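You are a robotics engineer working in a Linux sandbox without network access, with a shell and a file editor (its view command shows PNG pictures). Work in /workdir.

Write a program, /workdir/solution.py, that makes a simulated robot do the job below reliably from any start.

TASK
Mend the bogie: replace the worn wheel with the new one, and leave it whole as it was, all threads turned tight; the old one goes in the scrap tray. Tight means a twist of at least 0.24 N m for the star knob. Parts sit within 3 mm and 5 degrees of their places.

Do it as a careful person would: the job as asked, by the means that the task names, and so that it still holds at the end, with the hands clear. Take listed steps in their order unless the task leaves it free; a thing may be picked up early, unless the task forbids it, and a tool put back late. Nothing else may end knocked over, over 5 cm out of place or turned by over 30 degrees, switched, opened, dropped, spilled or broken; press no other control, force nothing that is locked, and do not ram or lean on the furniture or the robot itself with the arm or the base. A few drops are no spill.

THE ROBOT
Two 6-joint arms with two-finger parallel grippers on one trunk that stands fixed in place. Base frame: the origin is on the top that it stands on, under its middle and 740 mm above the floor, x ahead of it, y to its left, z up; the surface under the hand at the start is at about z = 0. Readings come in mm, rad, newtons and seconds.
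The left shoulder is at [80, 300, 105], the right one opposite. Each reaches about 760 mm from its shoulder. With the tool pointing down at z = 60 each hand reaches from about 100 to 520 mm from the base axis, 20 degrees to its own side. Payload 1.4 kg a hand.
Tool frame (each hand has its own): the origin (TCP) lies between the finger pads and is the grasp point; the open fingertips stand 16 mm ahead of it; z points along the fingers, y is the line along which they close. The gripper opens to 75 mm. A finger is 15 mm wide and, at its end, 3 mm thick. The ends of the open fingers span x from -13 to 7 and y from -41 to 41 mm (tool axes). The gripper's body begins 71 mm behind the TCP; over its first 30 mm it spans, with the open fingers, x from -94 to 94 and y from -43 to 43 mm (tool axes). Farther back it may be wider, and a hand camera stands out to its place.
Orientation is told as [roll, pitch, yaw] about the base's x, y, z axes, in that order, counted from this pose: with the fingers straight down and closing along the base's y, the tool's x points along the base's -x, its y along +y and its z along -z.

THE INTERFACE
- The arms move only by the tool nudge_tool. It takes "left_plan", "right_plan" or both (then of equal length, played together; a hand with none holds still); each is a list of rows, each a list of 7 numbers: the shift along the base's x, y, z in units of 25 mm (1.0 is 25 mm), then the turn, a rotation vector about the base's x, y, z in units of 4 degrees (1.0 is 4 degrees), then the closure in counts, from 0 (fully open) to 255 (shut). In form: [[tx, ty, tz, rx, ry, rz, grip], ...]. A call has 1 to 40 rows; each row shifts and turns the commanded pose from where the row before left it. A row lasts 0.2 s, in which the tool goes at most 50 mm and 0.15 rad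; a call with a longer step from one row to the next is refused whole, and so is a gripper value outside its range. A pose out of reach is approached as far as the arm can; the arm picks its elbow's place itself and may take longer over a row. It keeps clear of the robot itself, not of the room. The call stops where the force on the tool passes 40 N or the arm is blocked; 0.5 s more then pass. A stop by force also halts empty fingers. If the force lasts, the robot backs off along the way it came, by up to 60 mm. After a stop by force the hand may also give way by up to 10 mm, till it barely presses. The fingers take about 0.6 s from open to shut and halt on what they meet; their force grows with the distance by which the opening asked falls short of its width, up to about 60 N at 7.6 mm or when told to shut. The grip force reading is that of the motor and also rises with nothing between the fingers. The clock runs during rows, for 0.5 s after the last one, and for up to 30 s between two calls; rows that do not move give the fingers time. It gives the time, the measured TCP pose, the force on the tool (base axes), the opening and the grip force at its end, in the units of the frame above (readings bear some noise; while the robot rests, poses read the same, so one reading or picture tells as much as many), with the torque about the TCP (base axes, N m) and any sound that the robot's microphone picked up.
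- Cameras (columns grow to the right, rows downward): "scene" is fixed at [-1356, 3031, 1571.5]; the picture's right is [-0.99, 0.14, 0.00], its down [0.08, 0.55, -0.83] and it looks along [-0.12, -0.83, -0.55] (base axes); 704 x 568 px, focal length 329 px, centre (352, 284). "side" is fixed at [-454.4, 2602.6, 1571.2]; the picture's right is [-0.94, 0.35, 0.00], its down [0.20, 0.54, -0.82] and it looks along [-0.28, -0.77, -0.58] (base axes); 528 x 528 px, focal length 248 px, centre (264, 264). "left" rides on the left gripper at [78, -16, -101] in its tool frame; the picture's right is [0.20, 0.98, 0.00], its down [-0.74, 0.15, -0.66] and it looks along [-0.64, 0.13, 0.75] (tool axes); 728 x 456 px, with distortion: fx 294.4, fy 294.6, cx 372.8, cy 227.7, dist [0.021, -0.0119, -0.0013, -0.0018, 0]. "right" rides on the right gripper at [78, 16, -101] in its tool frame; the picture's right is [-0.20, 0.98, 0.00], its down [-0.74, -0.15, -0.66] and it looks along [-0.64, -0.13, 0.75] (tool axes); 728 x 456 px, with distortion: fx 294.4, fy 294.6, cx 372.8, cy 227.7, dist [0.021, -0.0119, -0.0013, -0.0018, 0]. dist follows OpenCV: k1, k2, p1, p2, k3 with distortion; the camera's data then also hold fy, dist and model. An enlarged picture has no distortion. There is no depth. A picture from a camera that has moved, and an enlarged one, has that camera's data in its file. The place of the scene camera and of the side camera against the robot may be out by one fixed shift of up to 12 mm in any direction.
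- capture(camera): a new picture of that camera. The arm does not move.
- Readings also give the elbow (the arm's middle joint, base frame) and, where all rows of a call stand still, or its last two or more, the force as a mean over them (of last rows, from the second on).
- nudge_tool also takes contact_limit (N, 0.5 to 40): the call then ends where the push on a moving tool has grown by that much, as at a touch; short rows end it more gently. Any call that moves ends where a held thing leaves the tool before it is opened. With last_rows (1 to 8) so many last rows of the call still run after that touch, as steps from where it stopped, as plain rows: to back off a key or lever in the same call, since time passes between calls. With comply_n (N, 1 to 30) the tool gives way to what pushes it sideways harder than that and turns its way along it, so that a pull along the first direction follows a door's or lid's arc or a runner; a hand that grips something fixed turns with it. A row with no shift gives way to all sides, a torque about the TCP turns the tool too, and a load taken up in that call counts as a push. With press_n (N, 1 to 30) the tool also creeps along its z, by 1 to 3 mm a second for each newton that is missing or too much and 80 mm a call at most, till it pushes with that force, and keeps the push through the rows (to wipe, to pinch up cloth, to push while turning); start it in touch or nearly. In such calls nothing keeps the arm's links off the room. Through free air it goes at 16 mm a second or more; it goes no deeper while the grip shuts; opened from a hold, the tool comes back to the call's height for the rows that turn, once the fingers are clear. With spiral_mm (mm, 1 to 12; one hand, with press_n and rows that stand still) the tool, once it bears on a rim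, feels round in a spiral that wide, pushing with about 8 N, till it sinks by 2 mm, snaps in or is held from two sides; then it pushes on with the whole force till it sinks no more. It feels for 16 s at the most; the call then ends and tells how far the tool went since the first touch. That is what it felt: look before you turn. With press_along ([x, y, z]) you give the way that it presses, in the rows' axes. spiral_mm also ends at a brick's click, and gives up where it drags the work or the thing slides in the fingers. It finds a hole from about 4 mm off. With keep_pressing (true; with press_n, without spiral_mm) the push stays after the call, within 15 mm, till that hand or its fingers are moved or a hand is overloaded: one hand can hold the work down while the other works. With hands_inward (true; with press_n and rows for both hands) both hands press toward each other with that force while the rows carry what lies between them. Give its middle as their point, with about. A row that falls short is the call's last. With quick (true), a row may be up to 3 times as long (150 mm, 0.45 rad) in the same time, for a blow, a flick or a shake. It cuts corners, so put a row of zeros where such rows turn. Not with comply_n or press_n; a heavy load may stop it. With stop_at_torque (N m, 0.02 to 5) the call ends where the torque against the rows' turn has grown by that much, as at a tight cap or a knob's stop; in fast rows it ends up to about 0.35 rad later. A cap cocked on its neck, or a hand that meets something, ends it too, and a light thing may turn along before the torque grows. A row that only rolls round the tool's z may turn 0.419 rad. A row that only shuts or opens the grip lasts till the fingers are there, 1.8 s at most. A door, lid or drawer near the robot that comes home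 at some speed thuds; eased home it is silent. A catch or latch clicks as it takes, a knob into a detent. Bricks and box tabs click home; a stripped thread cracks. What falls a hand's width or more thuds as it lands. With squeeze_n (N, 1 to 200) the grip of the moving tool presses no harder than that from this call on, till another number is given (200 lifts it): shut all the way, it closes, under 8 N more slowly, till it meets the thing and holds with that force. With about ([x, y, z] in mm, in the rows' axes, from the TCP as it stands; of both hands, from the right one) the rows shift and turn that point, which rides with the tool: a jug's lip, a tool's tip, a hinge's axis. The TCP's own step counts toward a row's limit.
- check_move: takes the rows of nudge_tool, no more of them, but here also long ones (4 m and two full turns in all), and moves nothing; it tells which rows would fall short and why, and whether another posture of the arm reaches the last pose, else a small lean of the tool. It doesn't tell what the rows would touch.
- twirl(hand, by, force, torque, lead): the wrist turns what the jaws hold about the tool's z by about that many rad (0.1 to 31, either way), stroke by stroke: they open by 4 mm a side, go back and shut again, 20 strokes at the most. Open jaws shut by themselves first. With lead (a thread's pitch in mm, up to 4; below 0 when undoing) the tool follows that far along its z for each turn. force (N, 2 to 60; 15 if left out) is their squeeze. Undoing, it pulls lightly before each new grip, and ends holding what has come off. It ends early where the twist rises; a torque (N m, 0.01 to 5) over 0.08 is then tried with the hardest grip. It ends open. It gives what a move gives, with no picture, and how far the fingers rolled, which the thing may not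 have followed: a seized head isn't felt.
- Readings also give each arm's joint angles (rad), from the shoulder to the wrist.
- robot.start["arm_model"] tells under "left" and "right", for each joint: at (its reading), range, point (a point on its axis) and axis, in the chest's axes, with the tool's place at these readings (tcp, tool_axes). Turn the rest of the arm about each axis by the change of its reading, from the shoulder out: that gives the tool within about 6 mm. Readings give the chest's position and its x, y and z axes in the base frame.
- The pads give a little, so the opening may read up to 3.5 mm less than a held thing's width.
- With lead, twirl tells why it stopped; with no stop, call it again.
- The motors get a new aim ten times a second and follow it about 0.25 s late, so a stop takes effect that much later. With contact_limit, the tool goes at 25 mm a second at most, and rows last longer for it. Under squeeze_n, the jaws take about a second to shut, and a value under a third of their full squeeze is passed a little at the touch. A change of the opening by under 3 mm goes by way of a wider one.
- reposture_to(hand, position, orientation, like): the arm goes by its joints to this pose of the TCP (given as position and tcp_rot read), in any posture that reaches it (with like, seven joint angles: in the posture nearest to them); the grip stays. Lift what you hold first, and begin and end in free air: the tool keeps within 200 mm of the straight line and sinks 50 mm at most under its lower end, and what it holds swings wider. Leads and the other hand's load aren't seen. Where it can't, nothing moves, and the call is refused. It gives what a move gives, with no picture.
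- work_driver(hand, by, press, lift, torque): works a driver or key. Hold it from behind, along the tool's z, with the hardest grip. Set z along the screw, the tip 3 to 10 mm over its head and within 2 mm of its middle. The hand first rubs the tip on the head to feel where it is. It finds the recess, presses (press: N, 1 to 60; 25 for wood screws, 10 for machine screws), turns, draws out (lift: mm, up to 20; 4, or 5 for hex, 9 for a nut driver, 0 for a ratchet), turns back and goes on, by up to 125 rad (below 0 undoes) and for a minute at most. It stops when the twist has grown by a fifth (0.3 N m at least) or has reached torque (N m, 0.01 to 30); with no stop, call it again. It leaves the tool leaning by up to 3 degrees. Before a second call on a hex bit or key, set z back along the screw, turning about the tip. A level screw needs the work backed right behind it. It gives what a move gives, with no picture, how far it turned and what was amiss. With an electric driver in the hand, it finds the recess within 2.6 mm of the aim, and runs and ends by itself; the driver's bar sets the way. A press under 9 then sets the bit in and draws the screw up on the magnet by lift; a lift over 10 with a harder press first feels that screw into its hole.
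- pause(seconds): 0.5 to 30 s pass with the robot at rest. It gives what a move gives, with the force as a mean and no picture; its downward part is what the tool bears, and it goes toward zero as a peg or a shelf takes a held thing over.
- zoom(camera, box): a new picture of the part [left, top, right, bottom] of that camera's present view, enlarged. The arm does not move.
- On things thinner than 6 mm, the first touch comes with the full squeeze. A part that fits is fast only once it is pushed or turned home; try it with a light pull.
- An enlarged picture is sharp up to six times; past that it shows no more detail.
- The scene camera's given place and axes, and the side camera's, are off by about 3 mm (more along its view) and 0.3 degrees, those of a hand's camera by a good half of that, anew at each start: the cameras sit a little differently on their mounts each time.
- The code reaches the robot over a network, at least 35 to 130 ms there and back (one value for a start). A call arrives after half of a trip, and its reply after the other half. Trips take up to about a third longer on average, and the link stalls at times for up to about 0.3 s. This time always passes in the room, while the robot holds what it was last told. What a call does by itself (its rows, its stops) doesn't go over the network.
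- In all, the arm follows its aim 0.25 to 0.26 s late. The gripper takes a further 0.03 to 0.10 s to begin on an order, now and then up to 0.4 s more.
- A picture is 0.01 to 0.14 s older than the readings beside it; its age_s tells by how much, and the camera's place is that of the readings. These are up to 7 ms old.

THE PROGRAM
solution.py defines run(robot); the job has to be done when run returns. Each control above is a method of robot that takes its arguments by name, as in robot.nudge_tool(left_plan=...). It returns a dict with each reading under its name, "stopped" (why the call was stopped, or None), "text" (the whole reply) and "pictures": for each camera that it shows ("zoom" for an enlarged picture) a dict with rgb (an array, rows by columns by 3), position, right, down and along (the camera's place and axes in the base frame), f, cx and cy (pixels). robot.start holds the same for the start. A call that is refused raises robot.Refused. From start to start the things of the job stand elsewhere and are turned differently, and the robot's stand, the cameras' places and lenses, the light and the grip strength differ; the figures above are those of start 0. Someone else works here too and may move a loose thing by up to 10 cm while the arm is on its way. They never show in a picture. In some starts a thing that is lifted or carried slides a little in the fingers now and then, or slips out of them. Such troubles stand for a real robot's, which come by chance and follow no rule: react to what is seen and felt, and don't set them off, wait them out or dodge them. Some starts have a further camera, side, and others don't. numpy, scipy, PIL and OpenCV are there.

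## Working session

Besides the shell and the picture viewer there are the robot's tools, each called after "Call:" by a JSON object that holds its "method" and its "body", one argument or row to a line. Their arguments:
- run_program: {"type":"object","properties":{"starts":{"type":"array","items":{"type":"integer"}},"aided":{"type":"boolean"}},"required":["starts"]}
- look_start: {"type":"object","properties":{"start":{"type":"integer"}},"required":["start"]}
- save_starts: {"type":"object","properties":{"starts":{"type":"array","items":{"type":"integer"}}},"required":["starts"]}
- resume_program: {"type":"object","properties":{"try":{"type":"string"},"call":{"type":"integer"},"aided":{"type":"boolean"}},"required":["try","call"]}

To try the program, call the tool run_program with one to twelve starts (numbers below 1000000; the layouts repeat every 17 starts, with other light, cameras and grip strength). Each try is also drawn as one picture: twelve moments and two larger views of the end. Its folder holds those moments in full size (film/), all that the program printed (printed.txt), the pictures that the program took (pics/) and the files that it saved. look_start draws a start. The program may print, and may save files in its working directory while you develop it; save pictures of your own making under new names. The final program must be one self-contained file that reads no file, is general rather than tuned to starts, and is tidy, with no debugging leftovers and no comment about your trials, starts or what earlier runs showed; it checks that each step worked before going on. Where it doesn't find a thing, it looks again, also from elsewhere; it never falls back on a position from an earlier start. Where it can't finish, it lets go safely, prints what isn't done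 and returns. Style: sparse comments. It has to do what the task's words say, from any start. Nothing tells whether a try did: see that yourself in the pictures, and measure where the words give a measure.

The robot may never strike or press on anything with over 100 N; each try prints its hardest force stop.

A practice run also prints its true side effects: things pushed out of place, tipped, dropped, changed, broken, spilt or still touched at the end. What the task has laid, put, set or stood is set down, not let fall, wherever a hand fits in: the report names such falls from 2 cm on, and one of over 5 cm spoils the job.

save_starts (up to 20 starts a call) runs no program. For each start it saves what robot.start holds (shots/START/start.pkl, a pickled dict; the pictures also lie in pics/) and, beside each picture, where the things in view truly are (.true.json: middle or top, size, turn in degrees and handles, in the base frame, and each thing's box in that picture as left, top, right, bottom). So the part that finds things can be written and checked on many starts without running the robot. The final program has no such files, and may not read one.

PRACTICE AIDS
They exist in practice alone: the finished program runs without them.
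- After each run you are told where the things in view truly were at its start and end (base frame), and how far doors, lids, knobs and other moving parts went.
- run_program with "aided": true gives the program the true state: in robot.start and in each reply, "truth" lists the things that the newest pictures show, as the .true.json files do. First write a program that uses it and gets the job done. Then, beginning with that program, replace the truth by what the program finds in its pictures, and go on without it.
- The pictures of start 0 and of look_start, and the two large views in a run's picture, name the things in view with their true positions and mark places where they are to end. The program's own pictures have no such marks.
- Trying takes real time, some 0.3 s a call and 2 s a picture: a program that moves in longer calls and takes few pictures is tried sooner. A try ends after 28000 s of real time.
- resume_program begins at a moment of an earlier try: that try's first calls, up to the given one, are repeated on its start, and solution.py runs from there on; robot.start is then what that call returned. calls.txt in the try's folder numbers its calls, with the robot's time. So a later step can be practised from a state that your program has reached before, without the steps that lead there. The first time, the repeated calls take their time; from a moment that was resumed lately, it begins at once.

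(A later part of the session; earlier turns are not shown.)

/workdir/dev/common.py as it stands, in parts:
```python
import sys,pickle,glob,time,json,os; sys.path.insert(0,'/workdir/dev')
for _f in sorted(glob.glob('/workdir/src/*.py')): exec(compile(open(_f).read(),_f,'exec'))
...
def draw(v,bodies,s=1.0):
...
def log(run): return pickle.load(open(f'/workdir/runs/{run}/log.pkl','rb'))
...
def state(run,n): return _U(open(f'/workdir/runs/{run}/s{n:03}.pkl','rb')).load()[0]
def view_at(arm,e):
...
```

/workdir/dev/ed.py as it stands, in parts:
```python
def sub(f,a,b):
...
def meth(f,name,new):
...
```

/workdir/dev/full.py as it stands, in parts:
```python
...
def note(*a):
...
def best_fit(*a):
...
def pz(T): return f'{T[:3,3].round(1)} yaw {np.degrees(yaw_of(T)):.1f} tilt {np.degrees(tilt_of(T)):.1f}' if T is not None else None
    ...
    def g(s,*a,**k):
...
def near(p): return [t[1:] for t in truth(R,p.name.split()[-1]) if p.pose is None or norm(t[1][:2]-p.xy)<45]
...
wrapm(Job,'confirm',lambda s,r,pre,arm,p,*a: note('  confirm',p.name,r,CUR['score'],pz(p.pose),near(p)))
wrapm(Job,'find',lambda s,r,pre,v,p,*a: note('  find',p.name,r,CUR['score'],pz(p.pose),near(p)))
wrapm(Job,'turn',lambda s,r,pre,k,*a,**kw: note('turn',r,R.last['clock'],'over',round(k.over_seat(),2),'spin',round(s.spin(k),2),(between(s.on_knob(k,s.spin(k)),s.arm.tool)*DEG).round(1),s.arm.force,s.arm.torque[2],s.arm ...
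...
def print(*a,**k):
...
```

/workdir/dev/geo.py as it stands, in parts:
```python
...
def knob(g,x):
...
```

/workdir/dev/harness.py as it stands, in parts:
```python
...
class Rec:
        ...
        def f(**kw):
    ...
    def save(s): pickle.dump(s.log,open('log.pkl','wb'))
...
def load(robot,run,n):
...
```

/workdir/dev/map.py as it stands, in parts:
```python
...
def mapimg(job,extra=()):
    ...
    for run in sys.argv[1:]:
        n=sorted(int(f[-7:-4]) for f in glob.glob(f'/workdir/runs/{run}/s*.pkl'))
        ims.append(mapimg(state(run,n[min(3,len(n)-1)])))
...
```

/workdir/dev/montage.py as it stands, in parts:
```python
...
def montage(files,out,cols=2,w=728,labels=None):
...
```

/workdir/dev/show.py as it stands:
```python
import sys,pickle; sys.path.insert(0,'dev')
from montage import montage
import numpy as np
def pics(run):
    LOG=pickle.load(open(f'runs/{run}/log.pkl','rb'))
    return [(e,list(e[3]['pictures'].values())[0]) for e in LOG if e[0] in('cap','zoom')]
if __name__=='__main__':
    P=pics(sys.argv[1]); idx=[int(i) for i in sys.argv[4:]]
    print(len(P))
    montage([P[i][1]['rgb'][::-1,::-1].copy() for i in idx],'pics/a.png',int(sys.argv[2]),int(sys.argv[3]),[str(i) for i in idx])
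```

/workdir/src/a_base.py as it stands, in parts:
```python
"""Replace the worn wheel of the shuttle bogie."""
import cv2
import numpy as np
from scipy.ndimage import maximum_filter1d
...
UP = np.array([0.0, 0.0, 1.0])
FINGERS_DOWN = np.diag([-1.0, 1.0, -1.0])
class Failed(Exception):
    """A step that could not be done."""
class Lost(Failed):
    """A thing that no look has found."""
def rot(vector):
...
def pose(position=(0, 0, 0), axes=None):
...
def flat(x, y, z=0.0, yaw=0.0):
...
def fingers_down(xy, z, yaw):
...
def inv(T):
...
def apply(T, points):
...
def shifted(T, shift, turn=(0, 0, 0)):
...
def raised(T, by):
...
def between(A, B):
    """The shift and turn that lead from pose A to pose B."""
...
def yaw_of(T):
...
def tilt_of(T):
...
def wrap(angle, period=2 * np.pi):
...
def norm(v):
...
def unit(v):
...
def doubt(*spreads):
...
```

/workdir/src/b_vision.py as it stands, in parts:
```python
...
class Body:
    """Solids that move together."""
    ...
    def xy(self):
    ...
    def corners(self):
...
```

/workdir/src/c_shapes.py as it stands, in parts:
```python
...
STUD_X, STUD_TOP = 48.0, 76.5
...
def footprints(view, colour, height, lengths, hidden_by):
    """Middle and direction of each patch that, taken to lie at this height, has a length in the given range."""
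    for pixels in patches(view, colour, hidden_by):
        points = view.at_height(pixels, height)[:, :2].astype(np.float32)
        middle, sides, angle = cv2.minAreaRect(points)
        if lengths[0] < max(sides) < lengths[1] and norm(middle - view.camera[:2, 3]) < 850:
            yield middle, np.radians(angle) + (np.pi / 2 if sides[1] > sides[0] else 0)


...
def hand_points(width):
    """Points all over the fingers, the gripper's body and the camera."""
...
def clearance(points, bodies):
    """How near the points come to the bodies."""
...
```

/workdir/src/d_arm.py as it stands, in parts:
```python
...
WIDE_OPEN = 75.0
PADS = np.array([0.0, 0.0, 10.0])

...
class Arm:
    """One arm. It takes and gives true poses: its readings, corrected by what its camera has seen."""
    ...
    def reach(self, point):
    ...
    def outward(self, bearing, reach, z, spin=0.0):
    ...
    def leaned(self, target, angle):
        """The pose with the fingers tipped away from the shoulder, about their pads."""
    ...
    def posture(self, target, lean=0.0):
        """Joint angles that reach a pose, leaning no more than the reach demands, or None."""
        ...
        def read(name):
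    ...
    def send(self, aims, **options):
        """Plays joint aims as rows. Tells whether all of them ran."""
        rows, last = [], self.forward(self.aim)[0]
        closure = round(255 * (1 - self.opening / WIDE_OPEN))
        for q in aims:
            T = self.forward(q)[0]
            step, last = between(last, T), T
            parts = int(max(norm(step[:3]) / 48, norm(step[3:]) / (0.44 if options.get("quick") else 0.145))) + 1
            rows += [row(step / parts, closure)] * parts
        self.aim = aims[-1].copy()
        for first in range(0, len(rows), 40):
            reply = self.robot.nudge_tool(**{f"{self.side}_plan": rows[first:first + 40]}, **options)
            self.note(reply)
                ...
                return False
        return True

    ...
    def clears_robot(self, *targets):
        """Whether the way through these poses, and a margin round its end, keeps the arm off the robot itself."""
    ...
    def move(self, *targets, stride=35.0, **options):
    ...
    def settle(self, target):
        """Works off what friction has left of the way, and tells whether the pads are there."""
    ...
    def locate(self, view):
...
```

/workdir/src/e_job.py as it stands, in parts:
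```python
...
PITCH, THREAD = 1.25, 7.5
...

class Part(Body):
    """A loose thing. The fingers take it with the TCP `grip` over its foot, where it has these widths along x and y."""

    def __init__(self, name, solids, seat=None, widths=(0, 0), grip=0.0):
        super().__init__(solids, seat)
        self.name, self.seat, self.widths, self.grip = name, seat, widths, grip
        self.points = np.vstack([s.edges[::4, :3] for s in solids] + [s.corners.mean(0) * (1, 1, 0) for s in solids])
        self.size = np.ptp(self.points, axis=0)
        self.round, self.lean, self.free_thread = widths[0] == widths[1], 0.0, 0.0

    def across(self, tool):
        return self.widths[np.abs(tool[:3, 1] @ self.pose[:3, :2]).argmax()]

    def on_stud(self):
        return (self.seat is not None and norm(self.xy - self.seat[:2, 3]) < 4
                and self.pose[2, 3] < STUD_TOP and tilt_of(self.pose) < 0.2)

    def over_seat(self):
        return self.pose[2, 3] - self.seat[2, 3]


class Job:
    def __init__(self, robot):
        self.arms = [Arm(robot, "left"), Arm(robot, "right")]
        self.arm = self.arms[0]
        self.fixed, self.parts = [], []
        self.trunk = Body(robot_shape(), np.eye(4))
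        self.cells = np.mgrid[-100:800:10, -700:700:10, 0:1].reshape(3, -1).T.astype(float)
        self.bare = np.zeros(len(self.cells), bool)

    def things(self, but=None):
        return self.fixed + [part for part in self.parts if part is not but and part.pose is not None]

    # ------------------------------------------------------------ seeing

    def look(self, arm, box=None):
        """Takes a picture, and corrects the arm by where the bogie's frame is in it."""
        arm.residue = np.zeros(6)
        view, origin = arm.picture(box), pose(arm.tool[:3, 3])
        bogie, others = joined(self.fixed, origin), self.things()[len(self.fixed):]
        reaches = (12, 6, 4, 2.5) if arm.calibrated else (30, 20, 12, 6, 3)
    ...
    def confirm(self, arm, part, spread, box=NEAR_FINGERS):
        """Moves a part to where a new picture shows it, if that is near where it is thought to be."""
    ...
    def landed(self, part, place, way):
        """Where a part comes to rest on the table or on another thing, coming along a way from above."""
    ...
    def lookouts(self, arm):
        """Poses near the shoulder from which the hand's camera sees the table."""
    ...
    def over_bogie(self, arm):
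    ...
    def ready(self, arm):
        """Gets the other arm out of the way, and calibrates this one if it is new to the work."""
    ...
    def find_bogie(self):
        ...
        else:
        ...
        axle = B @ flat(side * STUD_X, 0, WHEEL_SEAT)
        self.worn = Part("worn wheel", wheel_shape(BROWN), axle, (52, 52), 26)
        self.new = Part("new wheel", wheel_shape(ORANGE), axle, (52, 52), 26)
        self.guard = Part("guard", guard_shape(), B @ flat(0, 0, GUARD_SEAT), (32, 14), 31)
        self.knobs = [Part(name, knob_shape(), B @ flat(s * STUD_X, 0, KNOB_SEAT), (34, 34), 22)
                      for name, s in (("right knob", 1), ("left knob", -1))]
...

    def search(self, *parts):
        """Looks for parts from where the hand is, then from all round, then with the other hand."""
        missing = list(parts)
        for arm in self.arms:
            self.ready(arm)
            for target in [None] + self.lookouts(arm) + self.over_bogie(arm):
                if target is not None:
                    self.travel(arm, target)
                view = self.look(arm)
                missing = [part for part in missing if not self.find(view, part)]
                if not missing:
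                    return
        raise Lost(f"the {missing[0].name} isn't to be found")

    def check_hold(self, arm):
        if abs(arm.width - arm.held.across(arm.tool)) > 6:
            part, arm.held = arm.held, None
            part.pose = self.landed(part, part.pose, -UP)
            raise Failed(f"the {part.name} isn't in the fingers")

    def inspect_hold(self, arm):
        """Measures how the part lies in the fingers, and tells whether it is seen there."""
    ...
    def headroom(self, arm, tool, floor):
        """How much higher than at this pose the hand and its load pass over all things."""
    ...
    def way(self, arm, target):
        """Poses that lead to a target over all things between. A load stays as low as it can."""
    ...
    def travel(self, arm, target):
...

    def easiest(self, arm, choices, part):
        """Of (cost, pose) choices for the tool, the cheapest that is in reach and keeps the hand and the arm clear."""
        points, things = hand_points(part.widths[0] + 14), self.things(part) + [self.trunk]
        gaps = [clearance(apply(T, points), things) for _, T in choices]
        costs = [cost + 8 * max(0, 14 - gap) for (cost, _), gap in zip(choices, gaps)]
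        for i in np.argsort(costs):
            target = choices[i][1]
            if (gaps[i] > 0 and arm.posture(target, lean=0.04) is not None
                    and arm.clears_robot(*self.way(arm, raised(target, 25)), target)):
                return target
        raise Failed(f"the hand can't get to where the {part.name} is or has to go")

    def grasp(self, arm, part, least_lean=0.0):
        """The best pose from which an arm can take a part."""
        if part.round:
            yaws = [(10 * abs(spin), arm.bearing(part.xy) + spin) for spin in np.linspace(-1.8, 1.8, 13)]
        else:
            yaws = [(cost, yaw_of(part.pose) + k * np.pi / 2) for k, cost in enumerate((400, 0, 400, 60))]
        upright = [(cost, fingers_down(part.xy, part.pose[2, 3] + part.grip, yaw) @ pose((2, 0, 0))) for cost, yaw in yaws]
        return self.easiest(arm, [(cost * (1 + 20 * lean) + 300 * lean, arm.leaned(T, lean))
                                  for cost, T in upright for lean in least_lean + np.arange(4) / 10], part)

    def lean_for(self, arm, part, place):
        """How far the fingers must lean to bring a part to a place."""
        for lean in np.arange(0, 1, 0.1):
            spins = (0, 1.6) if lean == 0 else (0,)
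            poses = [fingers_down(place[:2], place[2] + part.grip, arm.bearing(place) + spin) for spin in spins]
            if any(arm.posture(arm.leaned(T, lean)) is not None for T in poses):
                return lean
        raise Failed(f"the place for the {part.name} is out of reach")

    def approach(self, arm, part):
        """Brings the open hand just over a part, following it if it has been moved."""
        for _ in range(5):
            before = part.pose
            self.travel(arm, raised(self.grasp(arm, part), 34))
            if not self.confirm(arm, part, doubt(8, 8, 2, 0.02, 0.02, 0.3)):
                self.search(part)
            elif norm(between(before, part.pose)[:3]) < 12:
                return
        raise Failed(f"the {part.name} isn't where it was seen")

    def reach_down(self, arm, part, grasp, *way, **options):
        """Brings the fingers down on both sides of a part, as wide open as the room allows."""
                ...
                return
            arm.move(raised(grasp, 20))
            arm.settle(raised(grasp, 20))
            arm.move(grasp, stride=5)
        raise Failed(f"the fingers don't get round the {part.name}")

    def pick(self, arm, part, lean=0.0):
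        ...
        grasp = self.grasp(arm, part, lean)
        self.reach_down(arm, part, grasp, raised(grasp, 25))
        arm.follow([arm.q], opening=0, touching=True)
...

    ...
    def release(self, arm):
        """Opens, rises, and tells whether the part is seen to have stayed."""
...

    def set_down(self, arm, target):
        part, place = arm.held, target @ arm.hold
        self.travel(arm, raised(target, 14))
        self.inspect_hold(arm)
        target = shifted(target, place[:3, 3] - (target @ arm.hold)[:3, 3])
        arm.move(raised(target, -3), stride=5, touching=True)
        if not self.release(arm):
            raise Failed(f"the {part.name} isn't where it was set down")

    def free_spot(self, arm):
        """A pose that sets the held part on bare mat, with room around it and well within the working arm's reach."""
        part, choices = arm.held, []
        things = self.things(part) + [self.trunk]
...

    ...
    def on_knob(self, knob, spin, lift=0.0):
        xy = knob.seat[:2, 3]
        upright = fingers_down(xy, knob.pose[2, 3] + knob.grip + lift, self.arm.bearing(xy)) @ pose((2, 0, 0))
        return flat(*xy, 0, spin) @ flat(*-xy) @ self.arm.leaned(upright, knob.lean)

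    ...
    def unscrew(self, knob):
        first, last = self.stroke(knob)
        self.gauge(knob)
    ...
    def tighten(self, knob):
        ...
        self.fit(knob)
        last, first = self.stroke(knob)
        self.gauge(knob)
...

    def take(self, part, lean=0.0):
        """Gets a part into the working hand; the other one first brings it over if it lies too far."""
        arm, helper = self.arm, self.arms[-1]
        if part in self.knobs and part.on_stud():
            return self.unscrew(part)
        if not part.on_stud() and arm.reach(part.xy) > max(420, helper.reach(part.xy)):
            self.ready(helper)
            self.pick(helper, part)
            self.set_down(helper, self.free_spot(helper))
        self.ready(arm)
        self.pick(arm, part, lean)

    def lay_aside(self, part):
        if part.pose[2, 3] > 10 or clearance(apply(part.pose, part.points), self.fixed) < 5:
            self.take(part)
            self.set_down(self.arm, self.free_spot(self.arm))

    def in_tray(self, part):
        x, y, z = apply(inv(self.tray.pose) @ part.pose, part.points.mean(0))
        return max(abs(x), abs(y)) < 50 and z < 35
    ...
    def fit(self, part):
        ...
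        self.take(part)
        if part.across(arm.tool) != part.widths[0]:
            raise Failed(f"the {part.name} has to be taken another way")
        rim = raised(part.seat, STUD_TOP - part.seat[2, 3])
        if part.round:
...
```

```bash
cd /workdir && export OMP_NUM_THREADS=1 && cat > /tmp/e6.py <<'E'
import sys; sys.path.insert(0,'/workdir/dev')
from ed import *
sub(D,"PADS = np.array([0.0, 0.0, 10.0])","PADS = np.array([-2.0, 0.0, 10.0])")
s=open('/workdir/'+J).read()
a=s.index('class Part(Body)'); b=s.index('class Job:')
s=s[:a]+'''class Part(Body):
    """A loose thing. The pads take it `grip` over its foot, where it has these widths along x and y."""

    def __init__(self, name, solids, seat=None, widths=(0, 0), grip=0.0):
        super().__init__(solids, seat)
        self.name, self.seat, self.widths, self.grip = name, seat, widths, grip
        self.points = np.vstack([s.edges[::4, :3] for s in solids] + [s.corners.mean(0) * (1, 1, 0) for s in solids])
        self.size = np.ptp(self.points, axis=0)
        self.round, self.fallen, self.lean, self.free_thread = widths[0] == widths[1], False, 0.0, 0.0

    @property
    def middle(self):
        return apply(self.pose, UP * self.size / 2)

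    def across(self, tool):
        return self.widths[np.abs(tool[:3, 1] @ self.pose[:3, :2]).argmax()]

    def on_stud(self):
        return (self.seat is not None and norm(self.xy - self.seat[:2, 3]) < 4
                and self.pose[2, 3] < STUD_TOP - 2 and tilt_of(self.pose) < 0.2)

    def over_seat(self):
        return self.pose[2, 3] - self.seat[2, 3]

    def resting(self, xy, axes):
        """The pose on the table, turned like this, with the middle over a point."""
        return pose((*(xy[:2] - axes[:2, 2] * self.size[2] / 2), -(self.points @ axes[2]).min()), axes)

    def attitudes(self, yaw):
        """The ways in which it may lie."""
        tips = [(0, 0, 0)]
        if self.fallen and self.round:
            tips += [rot(UP * k * np.pi / 3) @ (tilt, 0, 0) for k in range(6) for tilt in (0.6, np.pi / 2)] + [(np.pi, 0, 0)]
        elif self.fallen:
            return [rot(UP * yaw) @ rot((0, pitch, 0)) @ rot((k * np.pi / 2, 0, 0))
                    for k in range(4) for pitch in (0, 0.3, -0.3)]
        return rot(UP * yaw) @ rot(tips)

    def above(self, tool, gap):
        """The tool's pose, raised till the fingertips are this far over the part."""
        return raised(tool, self.corners()[:, 2].max() + gap - apply(tool, UP * 16)[2])


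'''+s[b:]
s=s.replace("(52, 52), 26)","(52, 52), 16)").replace("(32, 14), 31)","(32, 14), 21)").replace("(34, 34), 22)","(34, 34), 12)")
open('/workdir/'+J,'w').write(s)
meth(J,'find','''
    def find(self, view, part, near=None):
        """Looks for a part all over a picture, or near a point in it."""
        others, places, last_yaw = self.things(part) + [view.hand, self.trunk], [], 0.0
        if part.pose is not None and part.seat is not None:
            last_yaw = yaw_of(part.pose)
            places = [part.pose, flat(*part.seat[:3, 3] + UP * THREAD * (part in self.knobs), last_yaw)]
        height, lengths = 0.6 * part.size[2], (0.5 * part.size[0], 2.4 * part.size[0])
        for middle, yaw in footprints(view, part.solids[0].colour, height, lengths, others):
            if near is None or norm(middle - near[:2]) < 60 + near[2]:
                for axes in part.attitudes(last_yaw + wrap(yaw - last_yaw, np.pi)):
                    place = part.resting(middle, axes)
                    higher = self.landed(part, place, np.r_[middle, height] - view.camera[:3, 3])
                    places += [place, higher] if higher[2, 3] > place[2, 3] + 6 else [place]
        spread = doubt(12, 12, 12, 0.2, 0.2, 0.3) if part.fallen else doubt(20, 20, 3, 0.02, 0.02, 0.4)
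        body, score = best_fit(view, [Body(part.solids, place) for place in places], others, spread, (20, 12, 6, 4, 2.5))
        if score > 0.45:
            part.pose = body.pose
        return score > 0.45

    def examine(self, arm, part):
        """Sees from close by how a fallen part lies."""
        bearing = arm.bearing(part.middle)
        for spin in (0, 1.2, -1.2):
            target = part.above(arm.outward(bearing, np.clip(arm.reach(part.middle) + 25, 150, 450), 0, spin), 50)
            target = raised(target, self.headroom(arm, target, 0))
            if arm.clears_robot(*self.way(arm, target)):
                self.travel(arm, target)
                if self.find(self.look(arm), part, part.middle):
                    part.fallen = False
                    return
        raise Failed(f"the {part.name} can't be made out where it fell")
''')
sub(J,'''            part.pose = self.landed(part, part.pose, -UP)
''','''            part.pose, part.fallen = self.landed(part, part.pose, -UP), True
''')
meth(J,'easiest','''
    def easiest(self, arm, choices, part):
        """Of (cost, pose) choices for the tool, the cheapest that is in reach and keeps the hand and the arm clear."""
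        hand, things, rated = hand_points(part.widths[0] + 14), self.things(part) + [self.trunk], []
        for cost, target in choices:
            points = apply(target, hand)
            gap = clearance(points, things) if points[:, 2].min() > 2 else 0
            if gap > 0:
                rated.append((cost + 8 * max(0, 14 - gap), target))
        for _, target in sorted(rated, key=lambda choice: choice[0]):
            if arm.posture(target, lean=0.04) is not None and arm.clears_robot(*self.way(arm, raised(target, 25)), target):
                return target
        raise Failed(f"the hand can't get to where the {part.name} is or has to go")
''')
meth(J,'grasp','''
    def grasp(self, arm, part, least_lean=0.0):
        """The best pose from which an arm can take a part; one that lies over is taken slantwise."""
        axes, point, bearing = part.pose[:3, :3], apply(part.pose, UP * part.grip), arm.bearing(part.middle)
        tip = unit(np.cross(UP, axes[:, 2])) * tilt_of(part.pose)
        if part.round:
            first = bearing if norm(tip) < 0.15 else np.arctan2(tip[1], tip[0])
            yaws = [(0, first + k * np.pi / 10) for k in range(20)]
        else:
            yaws = [(400 * (1 - k % 2), yaw_of(rot(-tip) @ axes) + k * np.pi / 2) for k in range(4)]
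        if norm(tip) < 0.15:
            tip, slants, leans = np.zeros(3), [0], least_lean + np.arange(4) / 10
        else:
            slants, leans = np.arange(-2.56, 2.57, 0.08), [0]
        choices, hands = [], {width: hand_points(width + 14) for width in part.widths}
        for (cost, yaw), slant, lean in product(yaws, slants, leans):
            R = rot(tip) @ rot(UP * yaw) @ FINGERS_DOWN @ rot((0, slant, 0))
            T = arm.leaned(pose(point - R @ (PADS + 2 * UP * (abs(slant) > 0.5)), R), lean)
            if R[2, 2] < -0.65 and clearance(apply(T, hands[part.across(T)]), [part]) > 1:
                spin = abs(wrap(yaw_of(T) - bearing))
                choices.append((cost + spin * (10 + 200 * lean) + 300 * (lean + abs(slant) + abs(R[2, 1]) / 3), T))
        return self.easiest(arm, choices, part)
''')
sub(J,"place[2] + part.grip, arm.bearing(place)","place[2] + part.grip + PADS[2], arm.bearing(place)")
meth(J,'approach','''
    def approach(self, arm, part):
        """Brings the open hand just over a part, following it if it has been moved."""
        for _ in range(5):
            before = part.pose
            self.travel(arm, part.above(self.grasp(arm, part), 22))
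            if not self.confirm(arm, part, doubt(8, 8, 2 + 6 * np.sin(tilt_of(before)), 0.03, 0.03, 0.3)):
                self.search(part)
            elif norm(between(before, part.pose)[:3]) < 12:
                return
        raise Failed(f"the {part.name} isn't where it was seen")
''')
meth(J,'search','''
    def search(self, *parts):
        """Looks for parts from where the hand is, then from all round, then with the other hand."""
        missing = list(parts)
        for arm in self.arms:
            self.ready(arm)
            for target in [None] + self.over_bogie(arm)[:1] + self.lookouts(arm) + self.over_bogie(arm)[1:]:
                if target is not None:
                    self.travel(arm, target)
                view = self.look(arm)
                missing = [part for part in missing
                           if not self.find(view, part) or part.fallen and not self.examine(arm, part)]
                if not missing:
                    return
        raise Lost(f"the {missing[0].name} isn't to be found")
''')
sub(J,'''                    part.fallen = False
                    return
        raise Failed(f"the {part.name} can't be made out where it fell")
''','''                    part.fallen = False
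                    return True
        return False
''')
sub(J,'"""Sees from close by how a fallen part lies."""','"""Tells whether a look from close by shows how a fallen part lies."""')
sub(J,'''            arm.move(raised(grasp, 20))
            arm.settle(raised(grasp, 20))
''','''            arm.move(part.above(arm.tool, 9), part.above(grasp, 9))
            arm.settle(part.above(grasp, 9))
''')
sub(J,"self.reach_down(arm, part, grasp, raised(grasp, 25))","self.reach_down(arm, part, grasp, *self.way(arm, part.above(grasp, 18))[1:-1])")
meth(J,'set_down','''
    def set_down(self, arm, target):
        part, place = arm.held, target @ arm.hold
        self.travel(arm, raised(target, 14))
        self.inspect_hold(arm)
        target = shifted(target, place[:3, 3] - (target @ arm.hold)[:3, 3])
        arm.move(raised(target, -3), stride=5, touching=True)
        if not self.release(arm) or tilt_of(part.pose) > 0.15:
            part.fallen = True
            if not self.examine(arm, part):
                self.search(part)
''')
meth(J,'free_spot','''
    def stances(self, arm):
        """The held part's attitudes, as nearly upright as the table lets the hand bring it, with their costs."""
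        upright = rot(UP * yaw_of(arm.held.pose))
        tool = pose(axes=upright @ arm.hold[:3, :3].T @ FINGERS_DOWN)
        tips = {max(0.0, tilt_of(tool) - limit) for limit in (0.65, 0.8)}
        return [(300 * tip, rot(tip * unit(np.cross(tool[:3, 2], UP))) @ upright) for tip in tips]

    def free_spot(self, arm):
        """A pose that sets the held part on bare mat, with room around it and well within the working arm's reach."""
        part, choices, stances = arm.held, [], self.stances(arm)
        things = self.things(part) + [self.trunk]
        spots = self.cells[self.bare & (apply(inv(self.fixed[0].pose), self.cells)[:, 1] < 0)]
        costs = 0.8 * norm(spots[:, :2] - part.xy) + np.maximum(0, 200 - norm(spots))
        for one in {arm, self.arm}:
            costs += 2.5 * np.abs(one.reach(spots) - np.clip(one.reach(spots), 200 if part.round else 250, 340))
        for i in np.argsort(costs):
            covered = self.cells[~self.bare & (norm(self.cells - spots[i]) < 100)]
            for (cost, axes), turn in product(stances, np.arange(12) * np.pi / 6):
                place = part.resting(spots[i], rot(UP * turn) @ axes)
                target = place @ inv(arm.hold)
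                spin = abs(wrap(yaw_of(target) - arm.bearing(spots[i])))
                if spin < 2 and not np.all(np.abs(apply(inv(place), covered)) < part.size / 2 + 10, axis=1).any():
                    room = clearance(apply(place, part.points), things)
                    if room > 25:
                        choices.append((costs[i] + cost + 15 * spin + 4 * max(0, 40 - room), target))
            if len(choices) > 800:
                break
        return self.easiest(arm, choices, part)
''')
sub(J,"self.arm.bearing(xy)) @ pose((2, 0, 0))","self.arm.bearing(xy)) @ pose(-PADS)")
meth(J,'stroke','''
    def stroke(self, knob, sense):
        """Picks the lean at which the hand can swing round a knob, and gives the ends of that swing.

        It begins where the fingers come down clear of the guard's grip block."""
        spins, block = sense * np.linspace(-2.3, 2.3, 93), Body(self.guard.solids[1:2], self.guard.seat)
        hand = hand_points(knob.widths[0] + 13)
        for knob.lean in np.arange(0, 0.4, 0.04):
            reached = np.array([self.arm.posture(self.on_knob(knob, spin, 25)) is not None for spin in spins])
            if reached[np.abs(spins) < 1.2].all():
                gaps = [clearance(apply(self.on_knob(knob, spin, -knob.over_seat()), hand), [block]) for spin in spins[reached]]
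                return spins[reached][np.argmax(np.minimum(gaps, 4.5))], spins[reached][-1]
        raise Failed(f"the {knob.name} is out of reach")
''')
sub(J,"first, last = self.stroke(knob)","first, last = self.stroke(knob, 1)")
sub(J,"last, first = self.stroke(knob)","first, last = self.stroke(knob, -1)")
meth(J,'take','''
    def take(self, part, lean=0.0):
        """Gets a part squarely into the working hand, first bringing it over or standing it up if need be."""
        arm, helper = self.arm, self.arms[-1]
        if part in self.knobs and part.on_stud():
            return self.unscrew(part)
        for _ in range(5):
            far = not part.on_stud() and arm.reach(part.xy) > max(420, helper.reach(part.xy))
            hand = helper if far else arm
            self.ready(hand)
            self.pick(hand, part, lean * (hand is arm))
            slant = tilt_of(FINGERS_DOWN @ hand.hold[:3, :3])
            if hand is arm and -0.15 < slant - lean < 0.25 and part.across(arm.tool) == part.widths[0]:
                return
            self.set_down(hand, self.free_spot(hand))
        raise Failed(f"the {part.name} can't be taken squarely")
''')
sub(J,'''        if part.across(arm.tool) != part.widths[0]:
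            raise Failed(f"the {part.name} has to be taken another way")
''','')
sub(J,"apply(inv(self.tray.pose) @ part.pose, part.points.mean(0))","apply(inv(self.tray.pose), part.middle)")
sub(A,'import cv2\n','from itertools import product\n\nimport cv2\n')
sub(S,"            yield middle, np.radians","            yield np.array(middle), np.radians")
sub('dev/full.py',"lambda s,r,pre,v,p,*a: note('  find',p.name,r,CUR['score'],pz(p.pose),near(p))","lambda s,r,pre,v,p,*a: note('  find',p.name,r,CUR['score'],pz(p.pose),near(p),round(time.process_time()))")
E
python3 /tmp/e6.py; cat > dev/w1.py <<'E'
# drop parts on purpose to get pictures of them lying over
def run(robot):
    global R
    R=robot=Rec(robot); job,_=load(robot,'027_start5',182); arm=job.arm
    for p in job.parts: p.fallen=False; p.grip-=10
    arm.limits=Arm(type('X',(),{'start':pickle.load(open('/workdir/shots/5/start.pkl','rb'))}),'left').limits
    try:
        k=job.knobs[0]
        for rnd in range(2):
            job.approach(arm,k)
            b=arm.bearing(k.middle)
            if rnd==0: g=arm.leaned(fingers_down(k.xy,k.pose[2,3]+12,b)@pose(-PADS),0.78)
            else: g=arm.leaned(fingers_down(k.middle[:2],17,b)@pose(-PADS),0.78)
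            note(clearance(apply(g,hand_points(50)),job.things(k)),arm.posture(g),arm.clears_robot(raised(g,30),g))
            break
        for p,spot,lean in ((k,(200,-60),1.5),(k,(200,-60),1.2)):
            pass
    finally: robot.save()
E
python3 - <<'E'
import sys; sys.path.insert(0,'/workdir/dev')
from common import *
import map as M
montage([M.mapimg(state('027_start5',182)),M.mapimg(state('027_start2',max(int(f[-7:-4]) for f in glob.glob('/workdir/runs/027_start2/s*.pkl'))))],'pics/a.png',2,700,['5','2'])
print(sorted(glob.glob('runs/027_start*/s*.pkl')))
E
```

```text
['runs/027_start0/s030.pkl', 'runs/027_start0/s060.pkl', 'runs/027_start0/s100.pkl', 'runs/027_start0/s114.pkl', 'runs/027_start0/s133.pkl', 'runs/027_start0/s183.pkl', 'runs/027_start0/s224.pkl', 'runs/027_start0/s256.pkl', 'runs/027_start0/s286.pkl', 'runs/027_start0/s326.pkl', 'runs/027_start2/s026.pkl', 'runs/027_start2/s056.pkl', 'runs/027_start2/s101.pkl', 'runs/027_start2/s115.pkl', 'runs/027_start2/s131.pkl', 'runs/027_start2/s166.pkl', 'runs/027_start2/s189.pkl', 'runs/027_start2/s212.pkl', 'runs/027_start4/s014.pkl', 'runs/027_start4/s044.pkl', 'runs/027_start4/s078.pkl', 'runs/027_start4/s092.pkl', 'runs/027_start4/s108.pkl', 'runs/027_start4/s138.pkl', 'runs/027_start4/s159.pkl', 'runs/027_start5/s020.pkl', 'runs/027_start5/s050.pkl', 'runs/027_start5/s080.pkl', 'runs/027_start5/s094.pkl', 'runs/027_start5/s113.pkl', 'runs/027_start5/s182.pkl']
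```

View /workdir/pics/a.png

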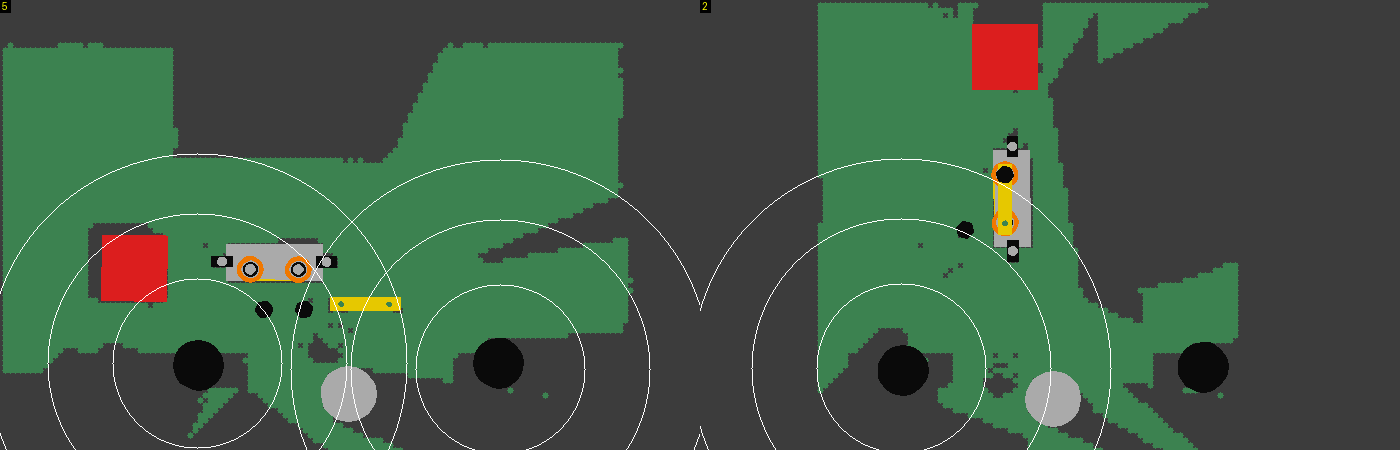

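```bash
cd /workdir && export OMP_NUM_THREADS=1; cat > dev/t22.py <<'E'
from common import *
import map as M
class CM:
    def check_move(s,**k): return {'text':''}
job=state('027_start5',182); arm=job.arm; arm.robot=CM(); g=job.guard
for p in job.parts: p.fallen=False; p.grip-=10
ims=[]
for e in log('027_start5'):
    if e[1]=='nudge_tool' and e[0]>190: arm.note(e[3])
    if e[0] in (195,199,207,211,213):
        v=view_at(arm,e); arm.picture=lambda box=None: arm.locate(v); job.look(arm)
        g.pose=flat(261,146,64,-1.57); g.fallen=True; t0=time.time(); ok=job.find(v,g); print(e[0],ok,g.middle,pz(g.pose),time.time()-t0)
        b,sc=best_fit(v,[Body(g.solids,g.pose)],job.things(g)+[v.hand],doubt(1,1,1,.01,.01,.01),(2.5,)); print(sc); ims.append(draw(v,[b] if b else []))
t0=time.time(); T=job.grasp(arm,g); print(T,time.time()-t0)
arm.q=arm.aim=arm.posture(raised(T,20),.4); arm.held=g; arm.hold=inv(T)@g.pose; g.pose=arm.tool@arm.hold
t0=time.time(); T=job.free_spot(arm); g.pose=T@arm.hold; print(T,g.pose,time.time()-t0)
ims.append(cv2.resize(M.mapimg(job),(728,456))); montage(ims,'pics/a.png',2,728,list('abcdef'))
E
python3 dev/t22.py
```

```text
195 True [209.15  85.74  12.79] [221.26  83.89  12.82] rot [ 65.17 -75.71 -75.65] 1.4706969261169434
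0.687451837468444
199 True [209.23  85.92  13.64] [221.33  84.07  13.77] rot [ 65.4  -76.09 -75.35] 2.38836669921875
0.8675709664821625
207 True [209.05  85.71  13.15] [221.16  83.86  13.18] rot [ 65.16 -75.66 -75.64] 2.081836223602295
0.8976864695549012
211 True [208.61  85.88  14.26] [220.72  84.07  14.45] rot [ 65.66 -76.21 -75.02] 2.19592022895813
0.871236191554503
213 True [208.99  85.84  13.97] [221.1   84.03  14.02] rot [ 65.89 -75.34 -75.96] 2.492810010910034
0.9097396734402264
[[ -0.65   0.15   0.75 190.07]
 [  0.11   0.99  -0.1   88.57]
 [ -0.75   0.01  -0.66  20.3 ]
 [  0.     0.     0.     1.  ]] 0.09129190444946289
[[  0.61   0.58   0.54 174.76]
 [  0.43  -0.82   0.38 -23.7 ]
 [  0.66  -0.    -0.75  31.34]
 [  0.     0.     0.     1.  ]] [[ -0.58  -0.82   0.   180.  ]
 [  0.82  -0.58  -0.   -20.  ]
 [ -0.     0.     1.     0.  ]
 [  0.     0.     0.     1.  ]] 2.622168779373169
```

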